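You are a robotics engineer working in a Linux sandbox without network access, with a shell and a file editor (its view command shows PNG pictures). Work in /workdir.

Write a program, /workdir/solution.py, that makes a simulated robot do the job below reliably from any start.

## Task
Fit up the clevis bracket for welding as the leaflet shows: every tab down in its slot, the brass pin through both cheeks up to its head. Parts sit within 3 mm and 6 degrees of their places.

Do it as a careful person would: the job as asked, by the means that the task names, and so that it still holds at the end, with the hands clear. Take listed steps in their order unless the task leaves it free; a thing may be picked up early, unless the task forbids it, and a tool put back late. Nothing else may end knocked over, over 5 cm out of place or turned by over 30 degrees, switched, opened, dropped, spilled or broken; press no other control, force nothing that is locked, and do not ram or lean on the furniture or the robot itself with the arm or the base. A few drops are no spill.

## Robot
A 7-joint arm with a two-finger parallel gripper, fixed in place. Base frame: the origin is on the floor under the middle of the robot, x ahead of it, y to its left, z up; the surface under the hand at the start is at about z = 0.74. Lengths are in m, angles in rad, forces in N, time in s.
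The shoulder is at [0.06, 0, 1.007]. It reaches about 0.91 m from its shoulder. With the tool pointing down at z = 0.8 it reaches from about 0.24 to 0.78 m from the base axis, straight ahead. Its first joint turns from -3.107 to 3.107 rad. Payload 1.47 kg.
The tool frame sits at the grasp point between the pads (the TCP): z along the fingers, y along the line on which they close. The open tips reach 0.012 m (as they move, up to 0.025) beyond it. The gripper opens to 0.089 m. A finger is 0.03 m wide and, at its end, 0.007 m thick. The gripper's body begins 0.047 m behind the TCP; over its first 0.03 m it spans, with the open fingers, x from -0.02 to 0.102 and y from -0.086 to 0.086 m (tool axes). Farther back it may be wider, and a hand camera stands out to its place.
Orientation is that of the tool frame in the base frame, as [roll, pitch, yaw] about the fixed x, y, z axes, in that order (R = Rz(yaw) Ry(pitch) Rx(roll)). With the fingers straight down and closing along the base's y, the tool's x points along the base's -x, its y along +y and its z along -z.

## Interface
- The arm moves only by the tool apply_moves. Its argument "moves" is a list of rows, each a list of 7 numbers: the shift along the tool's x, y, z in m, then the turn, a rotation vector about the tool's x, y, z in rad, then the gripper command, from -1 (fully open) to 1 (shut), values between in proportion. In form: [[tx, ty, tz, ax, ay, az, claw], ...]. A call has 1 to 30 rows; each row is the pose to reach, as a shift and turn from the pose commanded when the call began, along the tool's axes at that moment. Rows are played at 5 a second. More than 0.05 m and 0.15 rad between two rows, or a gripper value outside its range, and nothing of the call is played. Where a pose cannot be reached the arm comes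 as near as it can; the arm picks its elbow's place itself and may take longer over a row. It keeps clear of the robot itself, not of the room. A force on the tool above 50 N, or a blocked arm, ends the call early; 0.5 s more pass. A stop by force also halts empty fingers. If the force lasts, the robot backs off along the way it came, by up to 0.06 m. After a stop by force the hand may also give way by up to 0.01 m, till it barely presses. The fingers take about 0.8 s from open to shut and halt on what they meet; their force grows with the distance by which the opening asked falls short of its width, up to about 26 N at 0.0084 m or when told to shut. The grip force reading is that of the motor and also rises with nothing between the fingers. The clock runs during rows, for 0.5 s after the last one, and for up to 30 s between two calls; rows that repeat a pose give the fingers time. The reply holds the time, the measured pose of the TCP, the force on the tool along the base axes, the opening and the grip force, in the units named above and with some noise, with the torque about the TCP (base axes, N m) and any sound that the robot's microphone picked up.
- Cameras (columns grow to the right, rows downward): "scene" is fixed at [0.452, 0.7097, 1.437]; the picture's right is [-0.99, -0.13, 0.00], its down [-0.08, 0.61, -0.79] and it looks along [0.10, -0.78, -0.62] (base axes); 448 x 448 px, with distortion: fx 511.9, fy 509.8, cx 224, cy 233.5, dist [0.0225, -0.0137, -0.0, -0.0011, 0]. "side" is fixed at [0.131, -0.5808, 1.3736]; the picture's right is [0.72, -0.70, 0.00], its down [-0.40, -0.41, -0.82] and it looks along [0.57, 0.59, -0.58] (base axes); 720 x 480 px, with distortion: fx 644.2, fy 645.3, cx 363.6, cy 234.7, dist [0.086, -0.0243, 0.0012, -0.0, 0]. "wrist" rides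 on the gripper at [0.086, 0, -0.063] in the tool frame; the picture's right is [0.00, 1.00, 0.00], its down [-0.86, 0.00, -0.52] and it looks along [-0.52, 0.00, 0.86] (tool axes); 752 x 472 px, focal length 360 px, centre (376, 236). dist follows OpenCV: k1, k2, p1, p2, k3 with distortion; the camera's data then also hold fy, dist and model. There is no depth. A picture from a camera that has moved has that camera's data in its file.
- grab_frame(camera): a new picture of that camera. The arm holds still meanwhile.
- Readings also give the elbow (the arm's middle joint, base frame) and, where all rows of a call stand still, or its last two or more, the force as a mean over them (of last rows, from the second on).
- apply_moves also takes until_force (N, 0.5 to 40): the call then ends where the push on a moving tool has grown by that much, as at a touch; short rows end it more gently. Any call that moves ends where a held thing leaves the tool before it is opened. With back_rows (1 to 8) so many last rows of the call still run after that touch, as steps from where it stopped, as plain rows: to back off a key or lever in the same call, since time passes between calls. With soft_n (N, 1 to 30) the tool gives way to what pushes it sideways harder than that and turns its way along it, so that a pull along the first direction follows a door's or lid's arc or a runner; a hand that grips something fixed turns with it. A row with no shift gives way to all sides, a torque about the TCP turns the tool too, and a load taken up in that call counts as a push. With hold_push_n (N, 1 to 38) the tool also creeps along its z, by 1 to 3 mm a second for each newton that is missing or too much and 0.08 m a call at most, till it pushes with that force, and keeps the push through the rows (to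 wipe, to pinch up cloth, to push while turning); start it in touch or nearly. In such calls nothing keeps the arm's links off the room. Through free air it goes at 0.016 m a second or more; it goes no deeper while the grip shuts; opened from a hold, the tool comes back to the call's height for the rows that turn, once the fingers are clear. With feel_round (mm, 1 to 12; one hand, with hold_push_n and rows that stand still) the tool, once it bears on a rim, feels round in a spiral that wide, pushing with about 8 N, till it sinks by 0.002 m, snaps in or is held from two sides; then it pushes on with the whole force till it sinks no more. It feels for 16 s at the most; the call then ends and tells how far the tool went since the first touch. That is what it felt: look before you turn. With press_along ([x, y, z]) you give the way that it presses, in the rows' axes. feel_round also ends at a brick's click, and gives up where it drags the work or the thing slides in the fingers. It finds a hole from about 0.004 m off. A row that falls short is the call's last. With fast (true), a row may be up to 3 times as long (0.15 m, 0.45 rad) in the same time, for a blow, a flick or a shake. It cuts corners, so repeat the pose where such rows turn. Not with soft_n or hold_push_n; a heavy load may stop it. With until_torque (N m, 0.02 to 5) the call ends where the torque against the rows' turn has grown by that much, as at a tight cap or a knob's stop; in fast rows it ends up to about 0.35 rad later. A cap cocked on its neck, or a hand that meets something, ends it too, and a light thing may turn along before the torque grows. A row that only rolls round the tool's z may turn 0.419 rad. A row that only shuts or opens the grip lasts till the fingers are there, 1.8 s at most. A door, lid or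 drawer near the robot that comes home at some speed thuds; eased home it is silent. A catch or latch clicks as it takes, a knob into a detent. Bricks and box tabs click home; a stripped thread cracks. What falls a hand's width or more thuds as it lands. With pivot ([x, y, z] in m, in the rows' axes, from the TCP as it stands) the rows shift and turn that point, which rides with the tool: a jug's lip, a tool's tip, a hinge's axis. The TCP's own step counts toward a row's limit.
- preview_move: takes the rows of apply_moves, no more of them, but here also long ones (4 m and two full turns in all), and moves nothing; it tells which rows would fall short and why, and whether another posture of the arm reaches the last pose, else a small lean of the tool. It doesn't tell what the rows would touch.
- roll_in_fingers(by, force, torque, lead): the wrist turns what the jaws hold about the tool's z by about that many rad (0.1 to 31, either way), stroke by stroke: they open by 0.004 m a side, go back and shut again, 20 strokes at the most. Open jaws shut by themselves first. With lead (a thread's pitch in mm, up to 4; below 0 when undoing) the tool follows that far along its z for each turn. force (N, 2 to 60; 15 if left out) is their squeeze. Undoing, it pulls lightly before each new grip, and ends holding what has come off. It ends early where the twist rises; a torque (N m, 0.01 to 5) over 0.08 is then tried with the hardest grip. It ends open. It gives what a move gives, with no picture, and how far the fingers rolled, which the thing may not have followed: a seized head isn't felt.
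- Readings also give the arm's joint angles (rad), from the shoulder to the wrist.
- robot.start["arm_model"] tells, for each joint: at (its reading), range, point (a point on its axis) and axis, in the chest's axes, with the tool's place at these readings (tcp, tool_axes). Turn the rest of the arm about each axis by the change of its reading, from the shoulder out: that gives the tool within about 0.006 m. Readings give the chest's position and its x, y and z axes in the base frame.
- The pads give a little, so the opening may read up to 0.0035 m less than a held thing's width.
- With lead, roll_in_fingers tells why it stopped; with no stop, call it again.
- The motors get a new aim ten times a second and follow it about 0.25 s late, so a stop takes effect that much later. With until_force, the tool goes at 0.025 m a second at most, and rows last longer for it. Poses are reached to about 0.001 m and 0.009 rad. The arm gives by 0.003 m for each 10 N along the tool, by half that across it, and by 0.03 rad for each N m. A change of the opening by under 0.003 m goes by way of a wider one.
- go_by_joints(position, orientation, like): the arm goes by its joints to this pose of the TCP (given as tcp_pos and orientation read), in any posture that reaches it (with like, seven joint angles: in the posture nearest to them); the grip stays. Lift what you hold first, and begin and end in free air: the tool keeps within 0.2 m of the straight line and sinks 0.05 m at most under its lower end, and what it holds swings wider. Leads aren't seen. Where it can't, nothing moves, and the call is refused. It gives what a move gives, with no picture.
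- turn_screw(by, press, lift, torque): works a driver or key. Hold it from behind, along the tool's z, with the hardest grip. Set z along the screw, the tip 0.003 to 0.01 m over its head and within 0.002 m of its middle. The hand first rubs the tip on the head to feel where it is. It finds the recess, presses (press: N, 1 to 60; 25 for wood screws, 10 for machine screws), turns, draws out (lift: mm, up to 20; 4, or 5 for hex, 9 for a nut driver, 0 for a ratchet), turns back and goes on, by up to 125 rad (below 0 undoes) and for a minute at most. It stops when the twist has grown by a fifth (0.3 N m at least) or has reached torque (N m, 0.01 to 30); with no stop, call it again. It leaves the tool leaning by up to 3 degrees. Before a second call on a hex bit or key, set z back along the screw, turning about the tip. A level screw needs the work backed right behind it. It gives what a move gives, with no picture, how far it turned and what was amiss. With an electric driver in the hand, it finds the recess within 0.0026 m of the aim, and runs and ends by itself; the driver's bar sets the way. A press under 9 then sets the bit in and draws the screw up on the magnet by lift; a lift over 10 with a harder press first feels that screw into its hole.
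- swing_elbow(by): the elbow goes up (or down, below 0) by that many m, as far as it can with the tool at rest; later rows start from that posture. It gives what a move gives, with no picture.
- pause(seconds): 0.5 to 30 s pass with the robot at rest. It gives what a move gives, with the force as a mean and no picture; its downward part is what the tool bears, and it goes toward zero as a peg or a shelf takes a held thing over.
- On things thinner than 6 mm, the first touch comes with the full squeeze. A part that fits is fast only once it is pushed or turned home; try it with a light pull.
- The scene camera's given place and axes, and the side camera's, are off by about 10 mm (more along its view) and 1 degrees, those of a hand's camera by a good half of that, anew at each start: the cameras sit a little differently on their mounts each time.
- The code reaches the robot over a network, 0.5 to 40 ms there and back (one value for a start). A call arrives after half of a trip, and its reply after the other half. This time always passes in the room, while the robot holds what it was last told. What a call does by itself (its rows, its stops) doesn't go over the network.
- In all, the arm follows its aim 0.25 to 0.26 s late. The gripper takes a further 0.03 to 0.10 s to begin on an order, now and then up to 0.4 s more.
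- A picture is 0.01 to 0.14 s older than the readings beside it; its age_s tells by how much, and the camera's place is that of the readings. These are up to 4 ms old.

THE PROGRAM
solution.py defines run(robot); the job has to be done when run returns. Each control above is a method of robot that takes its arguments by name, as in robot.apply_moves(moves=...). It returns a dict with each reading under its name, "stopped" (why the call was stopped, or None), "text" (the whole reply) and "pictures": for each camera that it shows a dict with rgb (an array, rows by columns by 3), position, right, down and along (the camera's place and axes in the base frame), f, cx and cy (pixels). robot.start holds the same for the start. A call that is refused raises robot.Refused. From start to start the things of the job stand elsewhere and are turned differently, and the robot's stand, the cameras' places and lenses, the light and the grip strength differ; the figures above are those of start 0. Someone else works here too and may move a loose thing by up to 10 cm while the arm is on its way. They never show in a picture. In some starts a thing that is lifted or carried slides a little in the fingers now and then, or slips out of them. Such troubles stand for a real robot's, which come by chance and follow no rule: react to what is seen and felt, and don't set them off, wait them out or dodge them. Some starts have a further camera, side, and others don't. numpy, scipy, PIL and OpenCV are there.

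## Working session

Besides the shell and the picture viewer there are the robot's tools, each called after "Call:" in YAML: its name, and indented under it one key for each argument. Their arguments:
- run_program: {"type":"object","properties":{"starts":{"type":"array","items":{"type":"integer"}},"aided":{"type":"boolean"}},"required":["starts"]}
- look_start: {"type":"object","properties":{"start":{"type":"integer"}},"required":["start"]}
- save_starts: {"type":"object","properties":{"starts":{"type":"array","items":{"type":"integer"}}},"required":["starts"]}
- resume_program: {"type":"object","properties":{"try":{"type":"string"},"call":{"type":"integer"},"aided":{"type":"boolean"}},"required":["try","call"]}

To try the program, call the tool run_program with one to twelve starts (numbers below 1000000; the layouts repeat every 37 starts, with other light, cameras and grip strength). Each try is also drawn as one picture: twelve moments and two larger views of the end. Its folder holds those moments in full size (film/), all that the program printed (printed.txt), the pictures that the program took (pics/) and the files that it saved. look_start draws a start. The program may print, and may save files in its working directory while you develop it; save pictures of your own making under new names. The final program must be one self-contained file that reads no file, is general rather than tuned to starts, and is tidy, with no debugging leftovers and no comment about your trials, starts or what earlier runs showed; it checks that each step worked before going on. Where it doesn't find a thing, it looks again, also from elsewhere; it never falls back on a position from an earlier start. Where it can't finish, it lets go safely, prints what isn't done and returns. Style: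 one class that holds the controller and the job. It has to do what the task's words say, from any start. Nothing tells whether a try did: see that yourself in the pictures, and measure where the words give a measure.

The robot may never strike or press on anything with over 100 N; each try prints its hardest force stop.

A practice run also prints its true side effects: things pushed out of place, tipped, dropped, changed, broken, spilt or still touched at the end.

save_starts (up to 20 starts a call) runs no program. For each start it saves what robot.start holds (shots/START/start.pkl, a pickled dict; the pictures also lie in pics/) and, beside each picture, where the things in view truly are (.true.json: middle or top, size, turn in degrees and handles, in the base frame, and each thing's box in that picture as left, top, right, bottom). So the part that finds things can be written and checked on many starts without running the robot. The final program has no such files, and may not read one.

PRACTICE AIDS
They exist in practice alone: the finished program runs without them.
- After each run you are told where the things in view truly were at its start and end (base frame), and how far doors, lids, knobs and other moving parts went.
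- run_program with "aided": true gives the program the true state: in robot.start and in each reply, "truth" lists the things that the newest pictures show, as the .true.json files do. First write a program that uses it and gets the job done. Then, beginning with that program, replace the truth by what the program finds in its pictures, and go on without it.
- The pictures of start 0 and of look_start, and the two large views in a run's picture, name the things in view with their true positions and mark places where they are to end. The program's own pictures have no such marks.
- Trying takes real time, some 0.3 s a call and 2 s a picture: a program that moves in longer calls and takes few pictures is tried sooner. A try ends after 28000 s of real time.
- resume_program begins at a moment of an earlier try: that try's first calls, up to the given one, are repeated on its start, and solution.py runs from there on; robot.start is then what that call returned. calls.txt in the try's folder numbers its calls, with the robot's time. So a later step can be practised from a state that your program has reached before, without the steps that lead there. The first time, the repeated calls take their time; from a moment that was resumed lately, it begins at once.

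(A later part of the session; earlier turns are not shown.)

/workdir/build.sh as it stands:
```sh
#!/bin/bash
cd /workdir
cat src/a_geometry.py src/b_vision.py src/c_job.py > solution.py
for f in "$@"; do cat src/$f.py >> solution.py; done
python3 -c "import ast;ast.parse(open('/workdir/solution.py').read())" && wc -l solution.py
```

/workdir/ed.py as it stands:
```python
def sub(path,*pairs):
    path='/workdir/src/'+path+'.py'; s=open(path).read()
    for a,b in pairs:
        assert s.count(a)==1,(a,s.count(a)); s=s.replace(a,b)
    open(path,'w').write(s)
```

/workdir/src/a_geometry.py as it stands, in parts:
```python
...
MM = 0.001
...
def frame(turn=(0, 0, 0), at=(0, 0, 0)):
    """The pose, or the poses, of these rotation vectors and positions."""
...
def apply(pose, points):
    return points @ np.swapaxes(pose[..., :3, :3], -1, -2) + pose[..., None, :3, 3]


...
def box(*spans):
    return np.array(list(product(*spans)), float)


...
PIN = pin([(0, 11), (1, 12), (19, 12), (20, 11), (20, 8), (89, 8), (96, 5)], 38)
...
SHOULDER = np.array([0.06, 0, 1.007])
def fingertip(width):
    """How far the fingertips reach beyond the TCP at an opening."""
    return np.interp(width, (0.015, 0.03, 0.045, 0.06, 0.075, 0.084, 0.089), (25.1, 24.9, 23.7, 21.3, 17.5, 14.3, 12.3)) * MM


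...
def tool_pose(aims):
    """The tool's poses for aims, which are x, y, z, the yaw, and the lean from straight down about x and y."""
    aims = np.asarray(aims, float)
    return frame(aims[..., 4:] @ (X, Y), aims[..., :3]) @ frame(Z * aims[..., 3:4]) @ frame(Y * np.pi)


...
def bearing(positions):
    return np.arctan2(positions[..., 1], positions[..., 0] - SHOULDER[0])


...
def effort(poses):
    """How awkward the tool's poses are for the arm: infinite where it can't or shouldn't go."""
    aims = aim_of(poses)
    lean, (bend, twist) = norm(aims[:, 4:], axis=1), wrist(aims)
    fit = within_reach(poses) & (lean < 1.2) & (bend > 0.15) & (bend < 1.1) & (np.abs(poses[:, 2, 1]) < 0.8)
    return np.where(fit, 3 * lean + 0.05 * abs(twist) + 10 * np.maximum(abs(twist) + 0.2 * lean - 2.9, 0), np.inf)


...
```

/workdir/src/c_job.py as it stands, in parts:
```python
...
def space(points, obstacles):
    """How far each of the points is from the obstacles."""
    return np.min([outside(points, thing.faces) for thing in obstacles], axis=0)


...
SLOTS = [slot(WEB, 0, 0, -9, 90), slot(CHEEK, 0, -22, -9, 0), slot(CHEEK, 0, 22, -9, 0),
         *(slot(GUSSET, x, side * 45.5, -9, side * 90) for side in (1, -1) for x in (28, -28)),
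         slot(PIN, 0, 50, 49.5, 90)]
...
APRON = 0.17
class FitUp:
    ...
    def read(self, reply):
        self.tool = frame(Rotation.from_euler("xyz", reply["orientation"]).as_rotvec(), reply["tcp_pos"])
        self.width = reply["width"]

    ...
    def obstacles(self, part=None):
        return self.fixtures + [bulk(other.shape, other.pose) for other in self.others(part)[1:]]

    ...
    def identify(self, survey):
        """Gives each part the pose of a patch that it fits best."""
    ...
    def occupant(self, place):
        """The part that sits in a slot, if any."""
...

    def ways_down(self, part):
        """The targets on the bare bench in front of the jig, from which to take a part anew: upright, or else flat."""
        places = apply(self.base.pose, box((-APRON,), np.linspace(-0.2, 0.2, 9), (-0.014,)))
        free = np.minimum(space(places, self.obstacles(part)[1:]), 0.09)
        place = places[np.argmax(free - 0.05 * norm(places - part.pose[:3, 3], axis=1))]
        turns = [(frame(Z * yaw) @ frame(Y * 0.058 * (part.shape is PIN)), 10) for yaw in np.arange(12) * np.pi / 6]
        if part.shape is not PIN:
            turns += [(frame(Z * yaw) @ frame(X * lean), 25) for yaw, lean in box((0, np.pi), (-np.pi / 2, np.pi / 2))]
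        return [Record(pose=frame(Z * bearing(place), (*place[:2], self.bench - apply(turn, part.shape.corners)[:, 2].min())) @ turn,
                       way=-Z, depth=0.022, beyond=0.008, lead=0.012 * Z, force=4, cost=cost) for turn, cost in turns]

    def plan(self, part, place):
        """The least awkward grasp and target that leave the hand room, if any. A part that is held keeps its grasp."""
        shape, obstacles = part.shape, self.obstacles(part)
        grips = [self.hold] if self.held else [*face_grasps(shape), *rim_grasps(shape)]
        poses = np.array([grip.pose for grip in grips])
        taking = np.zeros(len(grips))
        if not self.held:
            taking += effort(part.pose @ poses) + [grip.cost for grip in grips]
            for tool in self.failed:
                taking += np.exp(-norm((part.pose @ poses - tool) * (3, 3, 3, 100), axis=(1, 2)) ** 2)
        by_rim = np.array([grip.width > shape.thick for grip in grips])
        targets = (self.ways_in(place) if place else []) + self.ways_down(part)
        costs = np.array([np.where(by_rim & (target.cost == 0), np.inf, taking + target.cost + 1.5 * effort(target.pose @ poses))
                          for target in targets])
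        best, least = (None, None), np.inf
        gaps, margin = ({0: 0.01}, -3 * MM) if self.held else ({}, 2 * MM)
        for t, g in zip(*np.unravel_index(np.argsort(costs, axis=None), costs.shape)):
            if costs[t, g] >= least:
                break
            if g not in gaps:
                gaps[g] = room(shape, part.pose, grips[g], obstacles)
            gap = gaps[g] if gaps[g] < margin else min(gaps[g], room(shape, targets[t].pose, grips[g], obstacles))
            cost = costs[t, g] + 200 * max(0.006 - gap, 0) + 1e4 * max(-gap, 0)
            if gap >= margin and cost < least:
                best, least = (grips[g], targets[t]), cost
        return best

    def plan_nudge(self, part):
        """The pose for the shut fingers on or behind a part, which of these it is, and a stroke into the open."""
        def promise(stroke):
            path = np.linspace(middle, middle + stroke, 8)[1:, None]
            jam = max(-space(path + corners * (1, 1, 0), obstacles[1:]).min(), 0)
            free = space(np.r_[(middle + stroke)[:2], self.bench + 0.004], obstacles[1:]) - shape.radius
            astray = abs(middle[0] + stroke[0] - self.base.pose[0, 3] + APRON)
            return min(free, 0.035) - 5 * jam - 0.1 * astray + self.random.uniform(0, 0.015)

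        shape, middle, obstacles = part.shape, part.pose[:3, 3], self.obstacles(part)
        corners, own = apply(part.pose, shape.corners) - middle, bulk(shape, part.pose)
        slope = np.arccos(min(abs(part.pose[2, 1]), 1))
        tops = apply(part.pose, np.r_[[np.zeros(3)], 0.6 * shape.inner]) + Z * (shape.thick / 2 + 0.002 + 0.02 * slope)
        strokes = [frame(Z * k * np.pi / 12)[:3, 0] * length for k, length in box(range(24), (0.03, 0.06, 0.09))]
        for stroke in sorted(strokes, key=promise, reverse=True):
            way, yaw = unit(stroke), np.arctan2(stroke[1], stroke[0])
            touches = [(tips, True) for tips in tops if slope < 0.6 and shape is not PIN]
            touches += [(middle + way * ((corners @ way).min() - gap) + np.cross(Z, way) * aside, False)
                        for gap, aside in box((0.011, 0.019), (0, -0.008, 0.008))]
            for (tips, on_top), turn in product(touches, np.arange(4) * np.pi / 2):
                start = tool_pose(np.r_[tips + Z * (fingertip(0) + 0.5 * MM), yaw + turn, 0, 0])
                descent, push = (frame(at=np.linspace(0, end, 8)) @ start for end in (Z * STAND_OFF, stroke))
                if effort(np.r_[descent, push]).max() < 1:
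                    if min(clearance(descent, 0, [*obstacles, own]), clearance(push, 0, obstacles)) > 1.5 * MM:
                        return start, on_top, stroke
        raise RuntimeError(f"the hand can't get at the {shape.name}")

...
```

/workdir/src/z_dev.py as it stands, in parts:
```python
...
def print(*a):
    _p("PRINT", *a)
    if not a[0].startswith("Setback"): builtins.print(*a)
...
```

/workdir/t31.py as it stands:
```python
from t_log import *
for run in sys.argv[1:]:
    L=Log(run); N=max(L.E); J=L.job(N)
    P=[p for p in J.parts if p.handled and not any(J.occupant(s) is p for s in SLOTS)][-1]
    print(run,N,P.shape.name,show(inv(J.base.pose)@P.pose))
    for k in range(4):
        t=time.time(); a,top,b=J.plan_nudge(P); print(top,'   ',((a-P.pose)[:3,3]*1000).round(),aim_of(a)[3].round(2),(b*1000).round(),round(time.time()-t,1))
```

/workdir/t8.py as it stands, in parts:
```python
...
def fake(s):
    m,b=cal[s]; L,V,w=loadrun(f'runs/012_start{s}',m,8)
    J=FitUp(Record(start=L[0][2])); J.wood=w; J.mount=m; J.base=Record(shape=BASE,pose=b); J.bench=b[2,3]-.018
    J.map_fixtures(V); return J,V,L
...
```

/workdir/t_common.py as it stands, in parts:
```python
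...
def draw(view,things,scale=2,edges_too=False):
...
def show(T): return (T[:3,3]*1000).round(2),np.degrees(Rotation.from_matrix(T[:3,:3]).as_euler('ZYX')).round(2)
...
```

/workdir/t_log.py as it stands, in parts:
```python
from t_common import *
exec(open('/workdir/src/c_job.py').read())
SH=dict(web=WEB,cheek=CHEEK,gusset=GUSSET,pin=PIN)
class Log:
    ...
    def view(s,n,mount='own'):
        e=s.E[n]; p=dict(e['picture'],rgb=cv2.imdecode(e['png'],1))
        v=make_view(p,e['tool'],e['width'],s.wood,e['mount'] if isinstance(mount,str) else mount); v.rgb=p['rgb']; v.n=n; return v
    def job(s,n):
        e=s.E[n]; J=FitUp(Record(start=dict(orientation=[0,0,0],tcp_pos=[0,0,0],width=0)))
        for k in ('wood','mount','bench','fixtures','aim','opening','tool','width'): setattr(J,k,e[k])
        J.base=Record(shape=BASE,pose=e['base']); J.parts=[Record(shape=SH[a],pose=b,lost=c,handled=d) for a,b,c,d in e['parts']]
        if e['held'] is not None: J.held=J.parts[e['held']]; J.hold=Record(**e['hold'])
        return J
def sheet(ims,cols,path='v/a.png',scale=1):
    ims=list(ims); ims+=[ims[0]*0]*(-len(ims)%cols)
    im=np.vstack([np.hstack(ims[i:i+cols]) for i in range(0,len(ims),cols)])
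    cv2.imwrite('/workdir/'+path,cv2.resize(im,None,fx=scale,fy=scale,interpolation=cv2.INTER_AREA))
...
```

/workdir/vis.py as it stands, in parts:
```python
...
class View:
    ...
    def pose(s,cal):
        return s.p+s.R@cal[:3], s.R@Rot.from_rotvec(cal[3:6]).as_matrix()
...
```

```bash
cd /workdir; ./build.sh z_dev; python3 t8.py 0 17 18 2>&1 | grep -v rows | cut -c1-170; cat > t33.py <<'E'
from t8 import *
import collections
rng=np.random.default_rng(int(sys.argv[1]))
for s in map(int,sys.argv[2:]):
    J,V,L=fake(s); b=J.base.pose; J.identify(V); home=[p.pose.copy() for p in J.parts]
    res=collections.Counter()
    for k,place in enumerate(SLOTS):
        seated=[J.occupant(o) for o in SLOTS]
        part=min([p for p in J.parts if p.shape is place.shape and not any(p is o for o in seated)],key=lambda p:norm((p.pose-b)[:3,3]))
        if k not in (2,4,5):
          for trial in range(8):
            while True:
                T=frame(Z*rng.uniform(0,7))@(frame(Y*0.058) if part.shape is PIN else frame(X*rng.choice((-1,1))*np.pi/2))
                T[:3,3]=b[0,3]+rng.uniform(-.2,.1),b[1,3]+rng.uniform(-.35,.35),J.bench-apply(T,part.shape.corners)[:,2].min()
                if space(apply(T,np.r_[part.shape.corners,part.shape.inner]),J.obstacles(part)[1:]).min()>0: break
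            part.pose=T; seq=''
            for step in range(8):
                g,tg=J.plan(part,place)
                if g is None:
                    try: a,top,st=J.plan_nudge(part)
                    except RuntimeError: seq+='X'; break
                    part.pose=frame(at=st*.9)@part.pose; seq+='d' if top else 'p'
                else:
                    part.pose=tg.pose; seq+={0:'I',10:'u',25:'f'}[tg.cost]
                    if tg.cost==0: break
            res[part.shape.name+' '+seq]+=1
            if seq[-1]!='I' or len(seq)>4: print(s,part.shape.name,seq,show(inv(b)@T),show(inv(b)@part.pose))
        part.pose=b@place.pose
    print(s,b[:2,3].round(3),sorted(res.items()))
E
(python3 t33.py 1 0 17 > o1.txt 2>&1 &  python3 t33.py 2 18 7 > o2.txt 2>&1; wait); cat o1.txt o2.txt
```

```text
1275 solution.py
0 (array([574.39,   0.64, 757.39]), array([-0.19,  0.  ,  0.  ])) identify 19.4 [False, False, False, False, False, False, False, False]
[(array([-0.073, -0.104, -0.02 ]), array([ 0.074,  0.096, -0.009])), (array([-0.053,  0.136, -0.02 ]), array([ 0.054,  0.321, -0.009])), (array([ 0.022, -0.367, -0.02 ]),
[-0.00063632 -0.00438897]
web 1.02 pick [ 0.574  0.179  0.783  4.717  0.008 -0.017] put [ 0.574  0.001  0.788  4.709  0.    -0.   ] cost 0.0 0 room 8.8 7.8
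cheek 1.01 pick [ 0.575  0.236  0.817  3.14  -0.     0.013] put [ 0.574 -0.021  0.823  3.138  0.    -0.   ] cost 0.0 0 room 9.0 9.0
cheek 1.15 pick [ 0.575  0.294  0.816  3.135 -0.     0.001] put [ 0.574  0.023  0.823  3.138  0.    -0.   ] cost 0.0 0 room 9.0 4.0
gusset 1.36 pick [ 0.633 -0.168  0.782  3.147 -0.005  0.014] put [ 0.603  0.049  0.789  4.709  0.    -0.   ] cost 0.38 0 room 7.9 5.1
gusset 1.62 pick [ 0.63  -0.222  0.782  3.144  0.001  0.011] put [ 0.547  0.047  0.789  4.709  0.    -0.   ] cost 0.25 0 room 4.5 4.0
gusset 1.55 pick [ 0.633 -0.276  0.782  0.013 -0.031  0.003] put [ 0.602 -0.048  0.789  4.709  0.    -0.   ] cost 0.38 0 room 7.3 5.1
gusset 1.43 pick [ 0.632 -0.33   0.782  3.163 -0.03  -0.005] put [ 0.546 -0.048  0.789  1.567  0.    -0.   ] cost 0.38 0 room 7.4 5.1
pin 0.05 pick [ 0.529 -0.257  0.777  4.711  0.003 -0.   ] put [ 0.574 -0.044  0.819  4.709  0.    -0.   ] cost 0.0 0 room 4.0 3.4
17 (array([675.32, 100.39, 757.35]), array([-0.23,  0.  ,  0.  ])) identify 19.2 [False, False, False, False, False, False, False, False]
[(array([-0.077, -0.109, -0.02 ]), array([ 0.073,  0.093, -0.009])), (array([-0.057,  0.138, -0.02 ]), array([ 0.053,  0.318, -0.009])), (array([ 0.018, -0.364, -0.02 ]),
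[-0.00156565 -0.00539119]
web 0.94 pick [ 0.675  0.279  0.782  4.704  0.008 -0.009] put [ 0.675  0.1    0.788  4.708  0.    -0.   ] cost 0.0 0 room 7.7 7.8
cheek 1.06 pick [0.675 0.335 0.817 3.14  0.    0.002] put [ 0.675  0.078  0.823  3.138  0.    -0.   ] cost 0.0 0 room 9.0 9.0
cheek 1.12 pick [ 0.671  0.393  0.816  3.139 -0.003 -0.118] put [ 0.671  0.122  0.823  3.138 -0.    -0.12 ] cost 0.0 0 room 9.0 4.0
gusset 1.27 pick [ 0.734 -0.069  0.783  3.144 -0.005  0.014] put [ 0.704  0.149  0.789  4.708  0.    -0.   ] cost 0.38 0 room 8.6 5.1
gusset 1.27 pick [ 0.734 -0.123  0.782  3.139  0.005  0.025] put [ 0.648  0.149  0.789  4.708  0.    -0.   ] cost 0.38 0 room 8.4 5.1
gusset 1.35 pick [ 0.734 -0.177  0.782  3.153 -0.013  0.015] put [ 0.703  0.052  0.789  1.567  0.    -0.   ] cost 0.38 0 room 8.3 5.1
gusset 1.48 pick [ 0.734 -0.231  0.783  3.149 -0.004 -0.023] put [ 0.647  0.053  0.79   1.567 -0.04   0.   ] cost 0.38 0 room 9.0 4.3
pin 0.05 pick [ 0.63  -0.158  0.778  4.707 -0.004  0.   ] put [ 0.675  0.056  0.819  4.708  0.    -0.   ] cost 0.0 0 room 5.7 3.4
18 (array([624.84, -51.12, 757.21]), array([0.04, 0.  , 0.  ])) identify 17.3 [False, False, False, False, False, False, False, False]
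[(array([-0.076, -0.105, -0.02 ]), array([ 0.074,  0.095, -0.009])), (array([-0.056,  0.137, -0.02 ]), array([ 0.054,  0.32 , -0.009])), (array([ 0.019, -0.348, -0.02 ]),
[-0.00108881 -0.00262845]
web 0.87 pick [ 0.625  0.128  0.782  4.703  0.003 -0.018] put [ 0.625 -0.051  0.788  1.571  0.    -0.   ] cost 0.0 0 room 7.6 7.8
cheek 0.92 pick [ 0.625  0.184  0.817  3.147 -0.002 -0.001] put [ 0.625 -0.073  0.823  3.142  0.    -0.   ] cost 0.0 0 room 9.0 9.0
cheek 1.03 pick [ 0.624  0.242  0.816  3.155  0.008 -0.008] put [ 0.625 -0.029  0.823  3.142  0.    -0.   ] cost 0.0 0 room 9.0 4.0
gusset 1.3 pick [ 0.684 -0.22   0.783  3.145 -0.004  0.006] put [ 0.653 -0.003  0.789  4.713  0.    -0.   ] cost 0.38 0 room 9.0 5.1
gusset 1.29 pick [ 0.683 -0.274  0.783  3.147 -0.009 -0.006] put [ 0.597 -0.003  0.789  4.713  0.    -0.   ] cost 0.38 0 room 9.0 5.1
gusset 1.26 pick [ 0.684 -0.328  0.783  3.151 -0.005  0.013] put [ 0.653 -0.1    0.789  1.571  0.    -0.   ] cost 0.38 0 room 8.9 5.1
gusset 5.1 pick [ 0.672 -0.382  0.784  3.153 -0.004 -0.063] put [ 0.451 -0.249  0.781  2.575 -0.043 -0.068] cost 0.12 10 room 9.0 9.0
pin 0.05 pick [ 0.58  -0.31   0.778  4.721  0.002  0.   ] put [ 0.625 -0.096  0.819  4.713  0.    -0.   ] cost 0.0 0 room 5.2 3.4
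0 gusset ffffffff (array([-135.3 , -257.56,  -15.  ]), array([ 31.11,   0.  , -90.  ])) (array([-170., -200.,  -15.]), array([-29.85,   0.  , -90.  ]))
0 gusset ffffffff (array([-82.36, 308.38, -15.  ]), array([124.11,   0.  ,  90.  ])) (array([-170.,  200.,  -15.]), array([30.44,  0.  , 90.  ]))
0 gusset ffffffff (array([-122.17,  243.93,  -15.  ]), array([40.87,  0.  , 90.  ])) (array([-170.,  200.,  -15.]), array([30.44,  0.  , 90.  ]))
0 gusset ffffffff (array([-161.07, -194.78,  -15.  ]), array([149.33,   0.  ,  90.  ])) (array([-170., -200.,  -15.]), array([150.15,   0.  ,  90.  ]))
0 gusset ffffffff (array([-84.35, 203.88, -15.  ]), array([-134.39,    0.  ,  -90.  ])) (array([-170.,  200.,  -15.]), array([-149.56,    0.  ,  -90.  ]))
0 gusset ffffffff (array([ -15.44, -326.33,  -15.  ]), array([-147.55,    0.  ,   90.  ])) (array([-170., -200.,  -15.]), array([150.15,   0.  ,  90.  ]))
0 gusset ffffffff (array([-116.26, -256.49,  -15.  ]), array([57.95,  0.  , 90.  ])) (array([-170., -200.,  -15.]), array([150.15,   0.  ,  90.  ]))
0 gusset ffffffff (array([ 86.13, 318.19, -15.  ]), array([-144.45,    0.  ,  -90.  ])) (array([-170.,  200.,  -15.]), array([-149.56,    0.  ,  -90.  ]))
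0 [0.574 0.001] [('cheek dfuI', 1), ('cheek fuI', 6), ('cheek uI', 1), ('gusset ffffffff', 8), ('gusset fuI', 7), ('gusset uI', 1), ('pin I', 8), ('web fuI', 5), ('web uI', 3)]
17 gusset ffffffff (array([-161.12,  150.6 ,  -15.  ]), array([-129.7,    0. ,  -90. ])) (array([-170.,  150.,  -15.]), array([-150.39,    0.  ,  -90.  ]))
17 gusset X (array([ 74.26, 249.43, -15.  ]), array([-136.56,    0.  ,   90.  ])) (array([ 74.26, 249.43, -15.  ]), array([-136.56,    0.  ,   90.  ]))
17 gusset ffffffff (array([-121.38,  149.44,  -15.  ]), array([26.42,  0.  , 90.  ])) (array([-170.,  150.,  -15.]), array([29.61,  0.  , 90.  ]))
17 gusset ffffffff (array([-124.12,  171.78,  -15.  ]), array([125.62,   0.  , -90.  ])) (array([-170.,  150.,  -15.]), array([-150.39,    0.  ,  -90.  ]))
17 gusset ffffffff (array([-104.5 ,  135.12,  -15.  ]), array([-72.2,   0. , -90. ])) (array([-170.,  150.,  -15.]), array([-150.39,    0.  ,  -90.  ]))
17 gusset X (array([ 69.99, 150.74, -15.  ]), array([15.34,  0.  , 90.  ])) (array([ 69.99, 150.74, -15.  ]), array([15.34,  0.  , 90.  ]))
17 gusset ffffffff (array([-147.72,  225.14,  -15.  ]), array([ 4.5,  0. , 90. ])) (array([-170.,  200.,  -15.]), array([34.24,  0.  , 90.  ]))
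17 pin X (array([ 93.66, 162.81,  -7.06]), array([-106.37,    3.32,    0.  ])) (array([ 93.66, 162.81,  -7.06]), array([-106.37,    3.32,    0.  ]))
17 [0.675 0.1  ] [('cheek dfuI', 1), ('cheek fuI', 6), ('cheek uI', 1), ('gusset X', 2), ('gusset ffffffff', 5), ('gusset fuI', 5), ('gusset uI', 4), ('pin I', 7), ('pin X', 1), ('web fuI', 7), ('web uI', 1)]
18 gusset ffffffff (array([-155.  , -318.64,  -15.  ]), array([143.72,   0.  ,  90.  ])) (array([-170., -200.,  -15.]), array([147.5,   0. ,  90. ]))
18 [ 0.625 -0.051] [('cheek fuI', 3), ('cheek uI', 5), ('gusset ffffffff', 1), ('gusset fuI', 13), ('gusset uI', 2), ('pin I', 5), ('pin pI', 3), ('web fuI', 5), ('web uI', 3)]
7 gusset ffffffff (array([-158.15,  225.86,  -15.  ]), array([168.18,   0.  , -90.  ])) (array([-170.,  200.,  -15.]), array([-142.29,    0.  ,  -90.  ]))
7 [0.624 0.1  ] [('cheek fuI', 6), ('cheek uI', 2), ('gusset ffffffff', 1), ('gusset fuI', 11), ('gusset uI', 4), ('pin I', 8), ('web dfuI', 1), ('web fuI', 6), ('web uI', 1)]
```

```bash
cd /workdir; python3 - <<'E'
from ed import sub
s=open('src/c_job.py').read()
a=s.index("    def ways_down"); b=s.index("    def plan(self")
s=s[:a]+'''    def ways_down(self, part):
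        """The targets on the bare bench in front of the jig, from which to take a part anew.

        It is stood upright, or else laid flat with its top toward the side where the hand has room to lean.
        """
        places = apply(self.base.pose, box((-APRON,), np.linspace(-0.2, 0.2, 9), (-0.014,)))
        free = np.minimum(space(places, self.obstacles(part)[1:]), 0.09)
        place = places[np.argmax(free - 0.05 * norm(places - part.pose[:3, 3], axis=1))]
        turns = [(frame(Z * k * np.pi / 6) @ frame(Y * 0.058 * (part.shape is PIN)), 10) for k in range(12)]
        if part.shape is not PIN:
            turns += [(frame(X * np.copysign(np.pi / 2, -place[1])) @ frame(Z * yaw), 25) for yaw in (0, np.pi)]
        targets = []
        for turn, cost in turns:
            level = self.bench - apply(turn, part.shape.corners)[:, 2].min()
            targets.append(Record(pose=frame(Z * bearing(place), (*place[:2], level)) @ turn, cost=cost,
                                  way=-Z, depth=0.022, beyond=0.008, lead=0.012 * Z, force=4))
        return targets

'''+s[b:]
open('src/c_job.py','w').write(s)
sub('c_job',('''            for (tips, on_top), turn in product(touches, np.arange(4) * np.pi / 2):
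                start = tool_pose(np.r_[tips + Z * (fingertip(0) + 0.5 * MM), yaw + turn, 0, 0])
''','''            for lean, (tips, on_top), turn in product((0, 0.3), touches, np.arange(4) * np.pi / 2):
                leaning = frame(Z * bearing(tips))[:2, 1] * -lean
                start = tool_pose(np.r_[tips + Z * 0.015 * lean, yaw + turn, leaning]) @ frame(at=-Z * fingertip(0))
'''),("if effort(np.r_[descent, push]).max() < 1:","if effort(np.r_[descent, push]).max() < 2:"),
("+ Z * (shape.thick / 2 + 0.002 + 0.02 * slope)","+ Z * (shape.thick / 2 + 0.003 + 0.02 * slope)"))
E
(python3 t33.py 1 0 17 > o1.txt 2>&1 &  python3 t33.py 2 18 7 > o2.txt 2>&1; wait); cat o1.txt o2.txt; python3 t31.py 017_start0 017_start3 017_start7 017_start12
```

```text
0 [0.574 0.001] [('cheek dfuI', 1), ('cheek fuI', 6), ('cheek uI', 1), ('gusset fuI', 15), ('gusset uI', 1), ('pin I', 8), ('web fuI', 5), ('web uI', 3)]
17 gusset dpX (array([ 74.26, 249.43, -15.  ]), array([-136.56,    0.  ,   90.  ])) (array([119.48, 237.51, -15.  ]), array([-136.56,    0.  ,   90.  ]))
17 gusset ppX (array([ 69.99, 150.74, -15.  ]), array([15.34,  0.  , 90.  ])) (array([123.62, 244.48, -15.  ]), array([15.34,  0.  , 90.  ]))
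17 pin ppX (array([ 93.66, 162.81,  -7.06]), array([-106.37,    3.32,    0.  ])) (array([140.77, 259.23,  -7.06]), array([-106.37,    3.32,    0.  ]))
17 [0.675 0.1  ] [('cheek dfuI', 1), ('cheek fuI', 6), ('cheek uI', 1), ('gusset dpX', 1), ('gusset fuI', 10), ('gusset ppX', 1), ('gusset uI', 4), ('pin I', 7), ('pin ppX', 1), ('web fuI', 7), ('web uI', 1)]
18 [ 0.625 -0.051] [('cheek fuI', 3), ('cheek uI', 5), ('gusset fuI', 14), ('gusset uI', 2), ('pin I', 5), ('pin pI', 3), ('web fuI', 5), ('web uI', 3)]
7 [0.624 0.1  ] [('cheek fuI', 6), ('cheek uI', 2), ('gusset fuI', 12), ('gusset uI', 4), ('pin I', 8), ('web dfuI', 1), ('web fuI', 6), ('web uI', 1)]
017_start0 105 cheek (array([-184.96,   40.68,   15.93]), array([   3.17,   61.92, -179.89]))
False     [-33. -33.  25.] 0.79 [21. 21.  0.] 0.1
False     [-44.  25.  25.] 5.76 [ 26. -15.   0.] 0.2
False     [-19. -34.  25.] 1.05 [15. 26.  0.] 0.1
False     [-31.  31.  25.] 5.5 [ 21. -21.   0.] 0.1
017_start3 226 gusset (array([ -18.33, -254.44,   -3.12]), array([-20.25, -89.14,  15.75]))
False     [22. 22. 25.] 4.19 [-45. -78.   0.] 0.4
False     [22. 22. 25.] 4.19 [-45. -78.   0.] 0.5
False     [22. 22. 25.] 4.19 [-45. -78.   0.] 0.4
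False     [22. 22. 25.] 4.19 [-45. -78.   0.] 0.4
017_start7 156 gusset (array([   9.68, -167.59,  -15.17]), array([38.5 , -0.72, 88.2 ]))
True     [-6. -2. 32.] 4.45 [-16. -58.   0.] 0.2
True     [-7.  1. 35.] 4.19 [-15. -26.   0.] 1.1
True     [-6. -2. 32.] 2.09 [-15.  26.   0.] 0.2
True     [-6. -2. 32.] 4.45 [-16. -58.   0.] 0.2
017_start12 130 gusset (array([  -6.6 , -205.05,  -14.68]), array([37.47, -2.45, 88.4 ]))
True     [ 0.  0. 32.] 4.71 [ -0. -90.   0.] 0.1
True     [ 0.  0. 32.] 1.57 [ 0. 60.  0.] 0.1
True     [ 0.  0. 32.] 4.71 [ -0. -30.   0.] 0.1
True     [ 0.  0. 32.] 4.71 [ -0. -60.   0.] 0.1
```

```bash
cd /workdir; python3 - <<'E'
from ed import sub
sub('c_job',('''            path = np.linspace(middle, middle + stroke, 8)[1:, None]
            jam = max(-space(path + corners * (1, 1, 0), obstacles[1:]).min(), 0)
            free = space(np.r_[(middle + stroke)[:2], self.bench + 0.004], obstacles[1:]) - shape.radius
            astray = abs(middle[0] + stroke[0] - self.base.pose[0, 3] + APRON)
            return min(free, 0.035) - 5 * jam - 0.1 * astray + self.random.uniform(0, 0.015)
''','''            end = middle + stroke
            jam = max(-space(np.linspace(middle, end, 8)[1:, None] + corners * (1, 1, 0), obstacles[1:]).min(), 0)
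            free = space(np.r_[end[:2], self.bench + 0.004], obstacles[1:]) - shape.radius
            astray = 0.1 * abs(end[0] - self.base.pose[0, 3] + APRON) + 2 * max(norm((end - SHOULDER)[:2]) - 0.68, 0)
            return min(free, 0.035) - 5 * jam - astray + self.random.uniform(0, 0.015)
'''))
E
python3 t33.py 1 17 ; ./build.sh z_dev
```

```text
17 web X (array([ 92.94, 323.53, -15.  ]), array([112.69,   0.  , -90.  ])) (array([ 92.94, 323.53, -15.  ]), array([112.69,   0.  , -90.  ]))
17 gusset X (array([ 85.93, 318.25, -15.  ]), array([-144.41,    0.  ,  -90.  ])) (array([ 85.93, 318.25, -15.  ]), array([-144.41,    0.  ,  -90.  ]))
17 [0.675 0.1  ] [('cheek dfuI', 1), ('cheek fuI', 6), ('cheek uI', 1), ('gusset X', 1), ('gusset fuI', 13), ('gusset uI', 2), ('pin I', 6), ('pin pI', 2), ('web X', 1), ('web fuI', 5), ('web uI', 2)]
1283 solution.py
```

Call:
run_program:
  starts: [2,18,19,9,16,25]
  aided: true

```text
start 2: the program ran to its end; ended at 657 s after 325 calls; force stops 0; side effects: none; picture: runs/020_start2/film.png
truly, at the start (base frame, m): cheek plate middle [0.625, 0.343, 0.785], turned -90.0 degrees; cheek plate middle [0.625, 0.285, 0.785], turned -90.0 degrees; web plate middle [0.625, 0.229, 0.763], turned -90.0 degrees; gusset middle [0.679, -0.119, 0.765], turned 0.0 degrees; gusset middle [0.679, -0.173, 0.765], turned 0.0 degrees; gusset middle [0.679, -0.227, 0.765], turned 0.0 degrees; gusset middle [0.679, -0.281, 0.765], turned 0.0 degrees; alignment pin middle [0.58, -0.162, 0.766], turned -91.0 degrees; slotted base plate middle [0.625, 0.05, 0.753], turned -90.0 degrees
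truly, at the end (base frame, m): cheek plate middle [0.625, 0.072, 0.791], turned -90.0 degrees; cheek plate middle [0.624, 0.028, 0.791], turned -90.0 degrees; web plate middle [0.625, 0.05, 0.769], turned -90.0 degrees; gusset middle [0.652, 0.094, 0.771], turned 90.0 degrees; gusset middle [0.596, 0.094, 0.771], turned 90.0 degrees; gusset middle [0.653, 0.005, 0.771], turned -90.0 degrees; gusset middle [0.597, 0.005, 0.771], turned -90.0 degrees; alignment pin middle [0.625, 0.051, 0.807], turned -118.0 degrees; slotted base plate middle [0.625, 0.049, 0.753], turned -90.0 degrees; leaflet middle [0.884, 0.003, 0.873], turned -92.0 degrees
The bracket is fitted up.

start 18: the program ran to its end; ended at 715 s after 370 calls; force stops 0; side effects: none; picture: runs/020_start18/film.png
truly, at the start (base frame, m): cheek plate middle [0.625, 0.243, 0.785], turned -90.0 degrees; cheek plate middle [0.625, 0.185, 0.785], turned -90.0 degrees; web plate middle [0.625, 0.129, 0.763], turned -90.0 degrees; gusset middle [0.679, -0.219, 0.765], turned 0.0 degrees; gusset middle [0.679, -0.273, 0.765], turned 0.0 degrees; gusset middle [0.679, -0.327, 0.765], turned 0.0 degrees; gusset middle [0.679, -0.381, 0.765], turned 0.0 degrees; alignment pin middle [0.58, -0.262, 0.766], turned -91.0 degrees; slotted base plate middle [0.625, -0.05, 0.753], turned -90.0 degrees
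truly, at the end (base frame, m): cheek plate middle [0.625, -0.028, 0.791], turned -90.0 degrees; cheek plate middle [0.625, -0.072, 0.791], turned -90.0 degrees; web plate middle [0.625, -0.05, 0.769], turned 90.0 degrees; gusset middle [0.653, -0.006, 0.771], turned 90.0 degrees; gusset middle [0.597, -0.006, 0.771], turned 90.0 degrees; gusset middle [0.653, -0.095, 0.771], turned -90.0 degrees; gusset middle [0.597, -0.095, 0.771], turned -90.0 degrees; alignment pin middle [0.625, -0.048, 0.807], turned -175.0 degrees; slotted base plate middle [0.625, -0.05, 0.753], turned -90.0 degrees; leaflet middle [0.881, -0.021, 0.873], turned -89.0 degrees
The bracket is fitted up.

start 19: the program ran to its end; ended at 632 s after 327 calls; force stops 0; side effects: none; picture: runs/020_start19/film.png
truly, at the start (base frame, m): cheek plate middle [0.575, 0.443, 0.785], turned -90.0 degrees; cheek plate middle [0.575, 0.385, 0.785], turned -90.0 degrees; web plate middle [0.575, 0.329, 0.763], turned -90.0 degrees; gusset middle [0.629, -0.019, 0.765], turned 0.0 degrees; gusset middle [0.629, -0.073, 0.765], turned 0.0 degrees; gusset middle [0.629, -0.127, 0.765], turned 0.0 degrees; gusset middle [0.629, -0.181, 0.765], turned 0.0 degrees; alignment pin middle [0.53, -0.062, 0.766], turned -91.0 degrees; slotted base plate middle [0.575, 0.15, 0.753], turned -90.0 degrees
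truly, at the end (base frame, m): cheek plate middle [0.575, 0.172, 0.791], turned -90.0 degrees; cheek plate middle [0.575, 0.128, 0.791], turned -90.0 degrees; web plate middle [0.575, 0.15, 0.769], turned -90.0 degrees; gusset middle [0.603, 0.195, 0.771], turned 90.0 degrees; gusset middle [0.547, 0.195, 0.771], turned 90.0 degrees; gusset middle [0.603, 0.105, 0.771], turned -90.0 degrees; gusset middle [0.547, 0.105, 0.771], turned -90.0 degrees; alignment pin middle [0.575, 0.151, 0.807], turned -176.0 degrees; slotted base plate middle [0.575, 0.15, 0.753], turned -90.0 degrees; leaflet middle [0.822, 0.145, 0.873], turned -106.0 degrees
The bracket is fitted up.

start 9: the program ran to its end; ended at 725 s after 362 calls; force stops 0; side effects: none; picture: runs/020_start9/film.png
truly, at the start (base frame, m): cheek plate middle [0.675, 0.293, 0.785], turned -90.0 degrees; cheek plate middle [0.675, 0.235, 0.785], turned -90.0 degrees; web plate middle [0.675, 0.179, 0.763], turned -90.0 degrees; gusset middle [0.729, -0.169, 0.765], turned 0.0 degrees; gusset middle [0.729, -0.223, 0.765], turned 0.0 degrees; gusset middle [0.729, -0.277, 0.765], turned 0.0 degrees; gusset middle [0.729, -0.331, 0.765], turned 0.0 degrees; alignment pin middle [0.63, -0.212, 0.766], turned -91.0 degrees; slotted base plate middle [0.675, 0.0, 0.753], turned -90.0 degrees
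truly, at the end (base frame, m): cheek plate middle [0.675, 0.022, 0.791], turned -90.0 degrees; cheek plate middle [0.675, -0.022, 0.791], turned -90.0 degrees; web plate middle [0.675, 0.0, 0.769], turned -90.0 degrees; gusset middle [0.703, 0.044, 0.771], turned 90.0 degrees; gusset middle [0.647, 0.044, 0.771], turned 90.0 degrees; gusset middle [0.703, -0.044, 0.771], turned -90.0 degrees; gusset middle [0.647, -0.044, 0.771], turned -89.0 degrees; alignment pin middle [0.675, 0.002, 0.807], turned 0.0 degrees; slotted base plate middle [0.675, 0.0, 0.753], turned -90.0 degrees
The bracket is fitted up.

start 16: the program ran to its end; ended at 765 s after 301 calls; force stops 0; side effects: none; picture: runs/020_start16/film.png
truly, at the start (base frame, m): cheek plate middle [0.575, 0.443, 0.785], turned -90.0 degrees; cheek plate middle [0.575, 0.385, 0.785], turned -90.0 degrees; web plate middle [0.575, 0.329, 0.763], turned -90.0 degrees; gusset middle [0.629, -0.019, 0.765], turned 0.0 degrees; gusset middle [0.629, -0.073, 0.765], turned 0.0 degrees; gusset middle [0.629, -0.127, 0.765], turned 0.0 degrees; gusset middle [0.629, -0.181, 0.765], turned 0.0 degrees; alignment pin middle [0.53, -0.062, 0.766], turned -91.0 degrees; slotted base plate middle [0.575, 0.15, 0.753], turned -90.0 degrees
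truly, at the end (base frame, m): cheek plate middle [0.575, 0.172, 0.791], turned -90.0 degrees; cheek plate middle [0.575, 0.128, 0.791], turned -90.0 degrees; web plate middle [0.575, 0.15, 0.769], turned -90.0 degrees; gusset middle [0.603, 0.195, 0.771], turned 90.0 degrees; gusset middle [0.629, -0.073, 0.765], turned 0.0 degrees; gusset middle [0.547, 0.194, 0.771], turned 90.0 degrees; gusset middle [0.629, -0.181, 0.765], turned 0.0 degrees; alignment pin middle [0.53, -0.062, 0.766], turned -91.0 degrees; leaflet middle [0.872, 0.119, 0.873], turned -93.0 degrees; slotted base plate middle [0.575, 0.15, 0.753], turned -90.0 degrees
aborted

start 25: the program ran to its end; ended at 623 s after 319 calls; force stops 0; side effects: none; picture: runs/020_start25/film.png
truly, at the start (base frame, m): cheek plate middle [0.625, 0.443, 0.785], turned -90.0 degrees; cheek plate middle [0.625, 0.385, 0.785], turned -90.0 degrees; web plate middle [0.625, 0.329, 0.763], turned -90.0 degrees; gusset middle [0.679, -0.019, 0.765], turned 0.0 degrees; gusset middle [0.679, -0.073, 0.765], turned 0.0 degrees; gusset middle [0.679, -0.127, 0.765], turned 0.0 degrees; gusset middle [0.679, -0.181, 0.765], turned 0.0 degrees; alignment pin middle [0.58, -0.062, 0.766], turned -91.0 degrees; slotted base plate middle [0.625, 0.15, 0.753], turned -90.0 degrees
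truly, at the end (base frame, m): cheek plate middle [0.625, 0.172, 0.791], turned -90.0 degrees; cheek plate middle [0.625, 0.128, 0.791], turned -90.0 degrees; web plate middle [0.625, 0.15, 0.769], turned -90.0 degrees; gusset middle [0.653, 0.194, 0.771], turned 90.0 degrees; gusset middle [0.597, 0.195, 0.771], turned 90.0 degrees; gusset middle [0.653, 0.105, 0.771], turned -90.0 degrees; gusset middle [0.597, 0.105, 0.771], turned -90.0 degrees; alignment pin middle [0.625, 0.152, 0.807], turned -3.0 degrees; slotted base plate middle [0.625, 0.15, 0.753], turned -90.0 degrees
The bracket is fitted up.
```

```bash
cd /workdir; python3 summ.py 020; grep -vE "^  c[0-9]+ t" runs/020_start16/dbg.txt | tail -32 | cut -c1-180
```

```text
020_start16 I I I I I HOOK noplan gusset cpu 1.8 <Setback: the hand can't get at the gusset.> HOOK noplan gusset cpu 2.3 <Setback: the hand can't get at the gusset.> HOOK noplan gusset cpu 2.4 <Setback: the hand can't get at the gusset.> HOOK noplan gusset cpu 2.1 <Setback: the hand can't get at the gusset.> HOOK noplan gusset cpu 2.3 <Setback: the hand can't get at the gusset.> HOOK noplan gusset cpu 3.9 <Setback: the hand can't get at the gusset.> HOOK noplan gusset cpu 2.9 <Setback: the hand can't get at the gusset.> HOOK noplan gusset cpu 3.4 <Setback: the hand can't get at the gusset.> HOOK noplan gusset cpu 3.1 <Setback: the hand can't get at the gusset.> HOOK noplan gusset cpu 2.8 <Setback: the hand can't get at the gusset.> <aborted> END 764.7 cpu 270.4035 | min presence [(0.8, 'cheek'), (0.88, 'web')] min fit [(0.18, 'cheek'), (0.3, 'cheek')] pin rel ['[ 215.5 -224.2    5.1]']
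020_start18 SLID pic 20 [-0.3 -0.1 -1.7] [ 0. -0. 0.] I I I I I I I SLID pic 77 [ 0.4 -0.3 -1.6] [-0. -0. -0.] feel I I <The bracket is fitted up.> END 714.9 cpu 88.22361 | min presence [(0.61, 'web'), (0.7, 'gusset')] min fit [(0.17, 'cheek'), (0.3, 'web')] pin rel ['[ 0.2 -7.8 49. ]']
020_start19 I I I I I I I I <The bracket is fitted up.> END 632.0 cpu 79.56081 | min presence [(0.65, 'web'), (0.74, 'gusset')] min fit [(0.14, 'cheek'), (0.29, 'web')] pin rel ['[-0.2 -8.4 49.3]']
020_start2 I I SLID pic 36 [ 0.6  0.2 -20.6] [ 0.1 -0.1 -0. ] I feel I I SLID pic 61 [-0.4 -0.5 -5.4] [-0.1 -0.  0. ] feel I I I <The bracket is fitted up.> END 656.9 cpu 84.42659 | min presence [(0.68, 'web'), (0.7, 'gusset')] min fit [(0.13, 'cheek'), (0.31, 'web')] pin rel ['[-0.3 -8.  48.9]']
020_start25 I I I I I I I I <The bracket is fitted up.> END 622.9 cpu 80.63185 | min presence [(0.72, 'web'), (0.76, 'pin')] min fit [(0.17, 'cheek'), (0.35, 'web')] pin rel ['[ 0.2 -8.  49.3]']
020_start9 I I I feel I feel I feel I [stage g w0.006 c10] [stage g w0.006 c10] I feel I I <The bracket is fitted up.> END 725.1 cpu 91.78125 | min presence [(0.69, 'web'), (0.71, 'gusset')] min fit [(0.14, 'cheek'), (0.25, 'web')] pin rel ['[ 0.2 -7.6 49. ]']
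FIND gusset lost=False c254
      fit gusset 0.52 [789.8 -73.2 759.9] [-177.4   -1.7   15.5] from first 0.6mm views [71, 72, 73]
   found rel [ 215.  -224.3    3. ] [-177.4   -1.7   15.5] cpu 2.7
      truth [0.629, -0.073, 0.765] 0.0 0 est-true [157.5  -0.4  -4.4]
HOOK noplan gusset cpu 3.9
PRINT Setback: the hand can't get at the gusset.
FIND gusset lost=False c264
      fit gusset 0.55 [789.9 -73.1 759.9] [-177.3   -1.7   15.6] from first 0.2mm views [74, 75, 76]
   found rel [ 215.1 -224.1    2.9] [-177.3   -1.7   15.6] cpu 1.6
      truth [0.629, -0.073, 0.765] 0.0 0 est-true [157.6  -0.2  -4.5]
HOOK noplan gusset cpu 2.9
PRINT Setback: the hand can't get at the gusset.
FIND gusset lost=False c274
      fit gusset 0.54 [789.8 -73.  759.9] [-177.3   -1.7   15.7] from first 0.2mm views [77, 78, 79]
   found rel [ 215.  -224.1    2.9] [-177.3   -1.7   15.7] cpu 2.1
      truth [0.629, -0.073, 0.765] 0.0 0 est-true [157.5  -0.2  -4.5]
HOOK noplan gusset cpu 3.4
PRINT Setback: the hand can't get at the gusset.
FIND gusset lost=False c284
      fit gusset 0.58 [790.5 -73.1 762.3] [-179.3   -2.7   10.5] from first 3.4mm views [80, 81, 82]
   found rel [ 215.7 -224.1    5.3] [-179.3   -2.7   10.5] cpu 2.2
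      truth [0.629, -0.073, 0.765] 0.0 0 est-true [158.3  -0.1  -1.8]
HOOK noplan gusset cpu 3.1
PRINT Setback: the hand can't get at the gusset.
FIND gusset lost=False c294
      fit gusset 0.55 [790.3 -73.2 762. ] [-179.    -2.6   10.5] from first 0.3mm views [83, 84, 85]
   found rel [ 215.5 -224.2    5.1] [-179.    -2.6   10.5] cpu 1.6
      truth [0.629, -0.073, 0.765] 0.0 0 est-true [158.1  -0.3  -2. ]
HOOK noplan gusset cpu 2.8
PRINT Setback: the hand can't get at the gusset.
PRINT aborted
END 764.7 cpu 270.40351137
```

```bash
cd /workdir; grep -vE "^  c[0-9]+ t" runs/020_start16/dbg.txt | head -48 | cut -c1-140; cat > t34.py <<'E'
from t_log import *
L=Log(sys.argv[1]); ims=[]
for n in map(int,sys.argv[2:]):
    J=L.job(max(n,16)); v=L.view(n,J.mount); ims.append(draw(v,[J.base]+[p for p in J.parts if p.pose is not None],1))
sheet(ims,2)
E
python3 t34.py 020_start16 3 4 5 71
```

```text
      fit web 0.68 [778.5 -82.2 765.3] [-160.7  -12.1   -4.6] from first 0.9mm views [5, 4, 6]
      fit cheek 0.30 [780.7 175.4 781.9] [-92.8   7.3  -2.4] from first 5.6mm views [5, 4, 6]
      fit gusset 0.76 [786.1 -78.7 762.3] [-162.1  -11.4    0.8] from first 1.7mm views [5, 4, 6]
      fit web 0.37 [550.  461.7 773. ] [-132.7  -20.4  -10.3] from first 15.4mm views [1, 2, 3]
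      fit cheek 0.81 [574.6 444.1 777.1] [-0.1  0.1  0.1] from first 1.0mm views [1, 2, 3]
      fit gusset 0.39 [554.5 448.3 785.8] [-165.1   -1.9   10.6] from first 4.2mm views [1, 2, 3]
      fit web 0.32 [557.9 395.8 776.8] [19.1 12.3 19.6] from first 2.5mm views [1, 2, 3]
      fit cheek 0.79 [574.7 385.7 778.1] [-179.8    0.3   -0. ] from first 0.5mm views [1, 2, 3]
      fit gusset 0.40 [552.6 385.6 781.6] [177.8   9.6   9.4] from first 19.4mm views [1, 2, 3]
      fit web 0.34 [ 628.6 -179.7  763.9] [-1.1 -1.8 -1.2] from first 1.2mm views [6, 7, 8]
      fit gusset 0.86 [ 625.5 -180.1  761.7] [ 0.1 -1.   0.4] from first 1.3mm views [6, 7, 8]
      fit web 0.38 [628.5 -72.1 764. ] [-2.   1.  -0.9] from first 5.7mm views [5, 6, 7]
      fit gusset 0.75 [625.7 -71.7 760.9] [ 0.5 -0.1  0.7] from first 0.6mm views [5, 6, 7]
      fit web 0.42 [ 628.3 -126.3  765.1] [177.3   0.6   0.2] from first 2.8mm views [5, 6, 7]
      fit gusset 0.80 [ 625.7 -125.7  760.9] [-0.3 -0.5  0.2] from first 0.9mm views [5, 6, 7]
      fit web 0.38 [628.2 -18.9 766.4] [-2.2 -0.8 -1.1] from first 1.8mm views [5, 4, 6]
      fit gusset 0.84 [625.9 -17.8 761.1] [ 0.2  0.7 -0.2] from first 0.9mm views [5, 4, 6]
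      fit web 0.85 [574.8 330.2 764. ] [-90.2   1.3  -1.3] from first 2.6mm views [1, 2, 3]
      fit cheek 0.18 [575.1 344.1 781.9] [-88.5   1.9  16.4] from first 2.4mm views [1, 2, 3]
      fit gusset 0.67 [574.9 333.6 760.8] [-90.    1.6   7.9] from first 0.6mm views [1, 2, 3]
      fit pin 0.53 [529.6 -71.  765.7] [89.8  0.   1. ] from first 4.0mm views [5, 6, 7]
      fit pin 0.53 [529.6 -70.6 765.4] [89.8  0.  -0.4] from first 1.1mm views [5, 6, 7]
BASE [574.7 151.  757. ] [0. 0. 0.] mount [ 8.  -5.1  0.7] [0.  0.7 0.4] [False, False, False, False, False, False, False, False]
FIND web lost=False c33
      fit web 0.90 [574.6 330.  764.9] [-90.    0.4  -0.3] from first 1.3mm views [16, 17, 18]
   found rel [  0.  179.1   7.9] [-90.    0.4  -0.3] cpu 1.6
      truth [0.575, 0.329, 0.763] -90.0 0 est-true [-0.3  1.  -0.6]
PLAN web pick [ 0.575  0.33   0.782  4.713 -0.005 -0.007] put [ 0.575  0.151  0.788  4.713  0.    -0.   ] width 0.006 cost 0.00 0 room 8.5 7
   presence web 0.88 [19]
   PICKED [ 1.1  0.  -0.7] [-0.   0.  -0.1]
PLAN web pick [ 0.575  0.331  0.802  4.714 -0.007 -0.006] put [ 0.575  0.152  0.789  4.713 -0.002 -0.   ] width 0.006 cost 0.00 0 room 9.0 8
   SLID False pic 20 [ 0. -0.  0.] [-0.  0. -0.]
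      truth [0.434, 0.15, 0.8] -90.0 0 est-true [ 0.5  1.2 -1.4]
   INSERT True foot [ 0.3 -0.1 -0.1]
FIND web lost=False c60
      fit web 0.83 [574.3 150.8 770.6] [-89.8   0.3  -0.2] from first 0.7mm views [21, 22, 23]
   found rel [-0.4 -0.2 13.6] [-89.9   0.3  -0.2] cpu 1.7
      truth [0.575, 0.15, 0.769] -90.0 0 est-true [-0.6  0.8 -0.9]
FIND cheek lost=False c70
      fit cheek 0.91 [574.7 385.8 777.5] [-179.9    0.1   -0.1] from first 0.6mm views [24, 25, 26]
   found rel [  0.  234.8  20.6] [-179.9    0.1   -0.1] cpu 2.0
      truth [0.575, 0.385, 0.785] -90.0 0 est-true [-0.3  0.8 -1.5]
PLAN cheek pick [ 0.575  0.386  0.817  3.143 -0.002  0.001] put [ 0.575  0.129  0.823  3.142  0.    -0.   ] width 0.008 cost 0.00 0 room 9.0
   presence cheek 0.95 [27]
   PICKED [1.2 0.  1. ] [-0.   0.  -0.2]
PLAN cheek pick [0.575 0.386 0.837 3.144 0.    0.005] put [ 0.576  0.129  0.822  3.142 -0.     0.003] width 0.008 cost 0.00 0 room 9.0 8.4 c
   SLID False pic 28 [ 0. -0.  0.] [0. 0. 0.]
      truth [0.434, 0.117, 0.821] -90.0 1 est-true [ 0.   0.2 -0.8]
```

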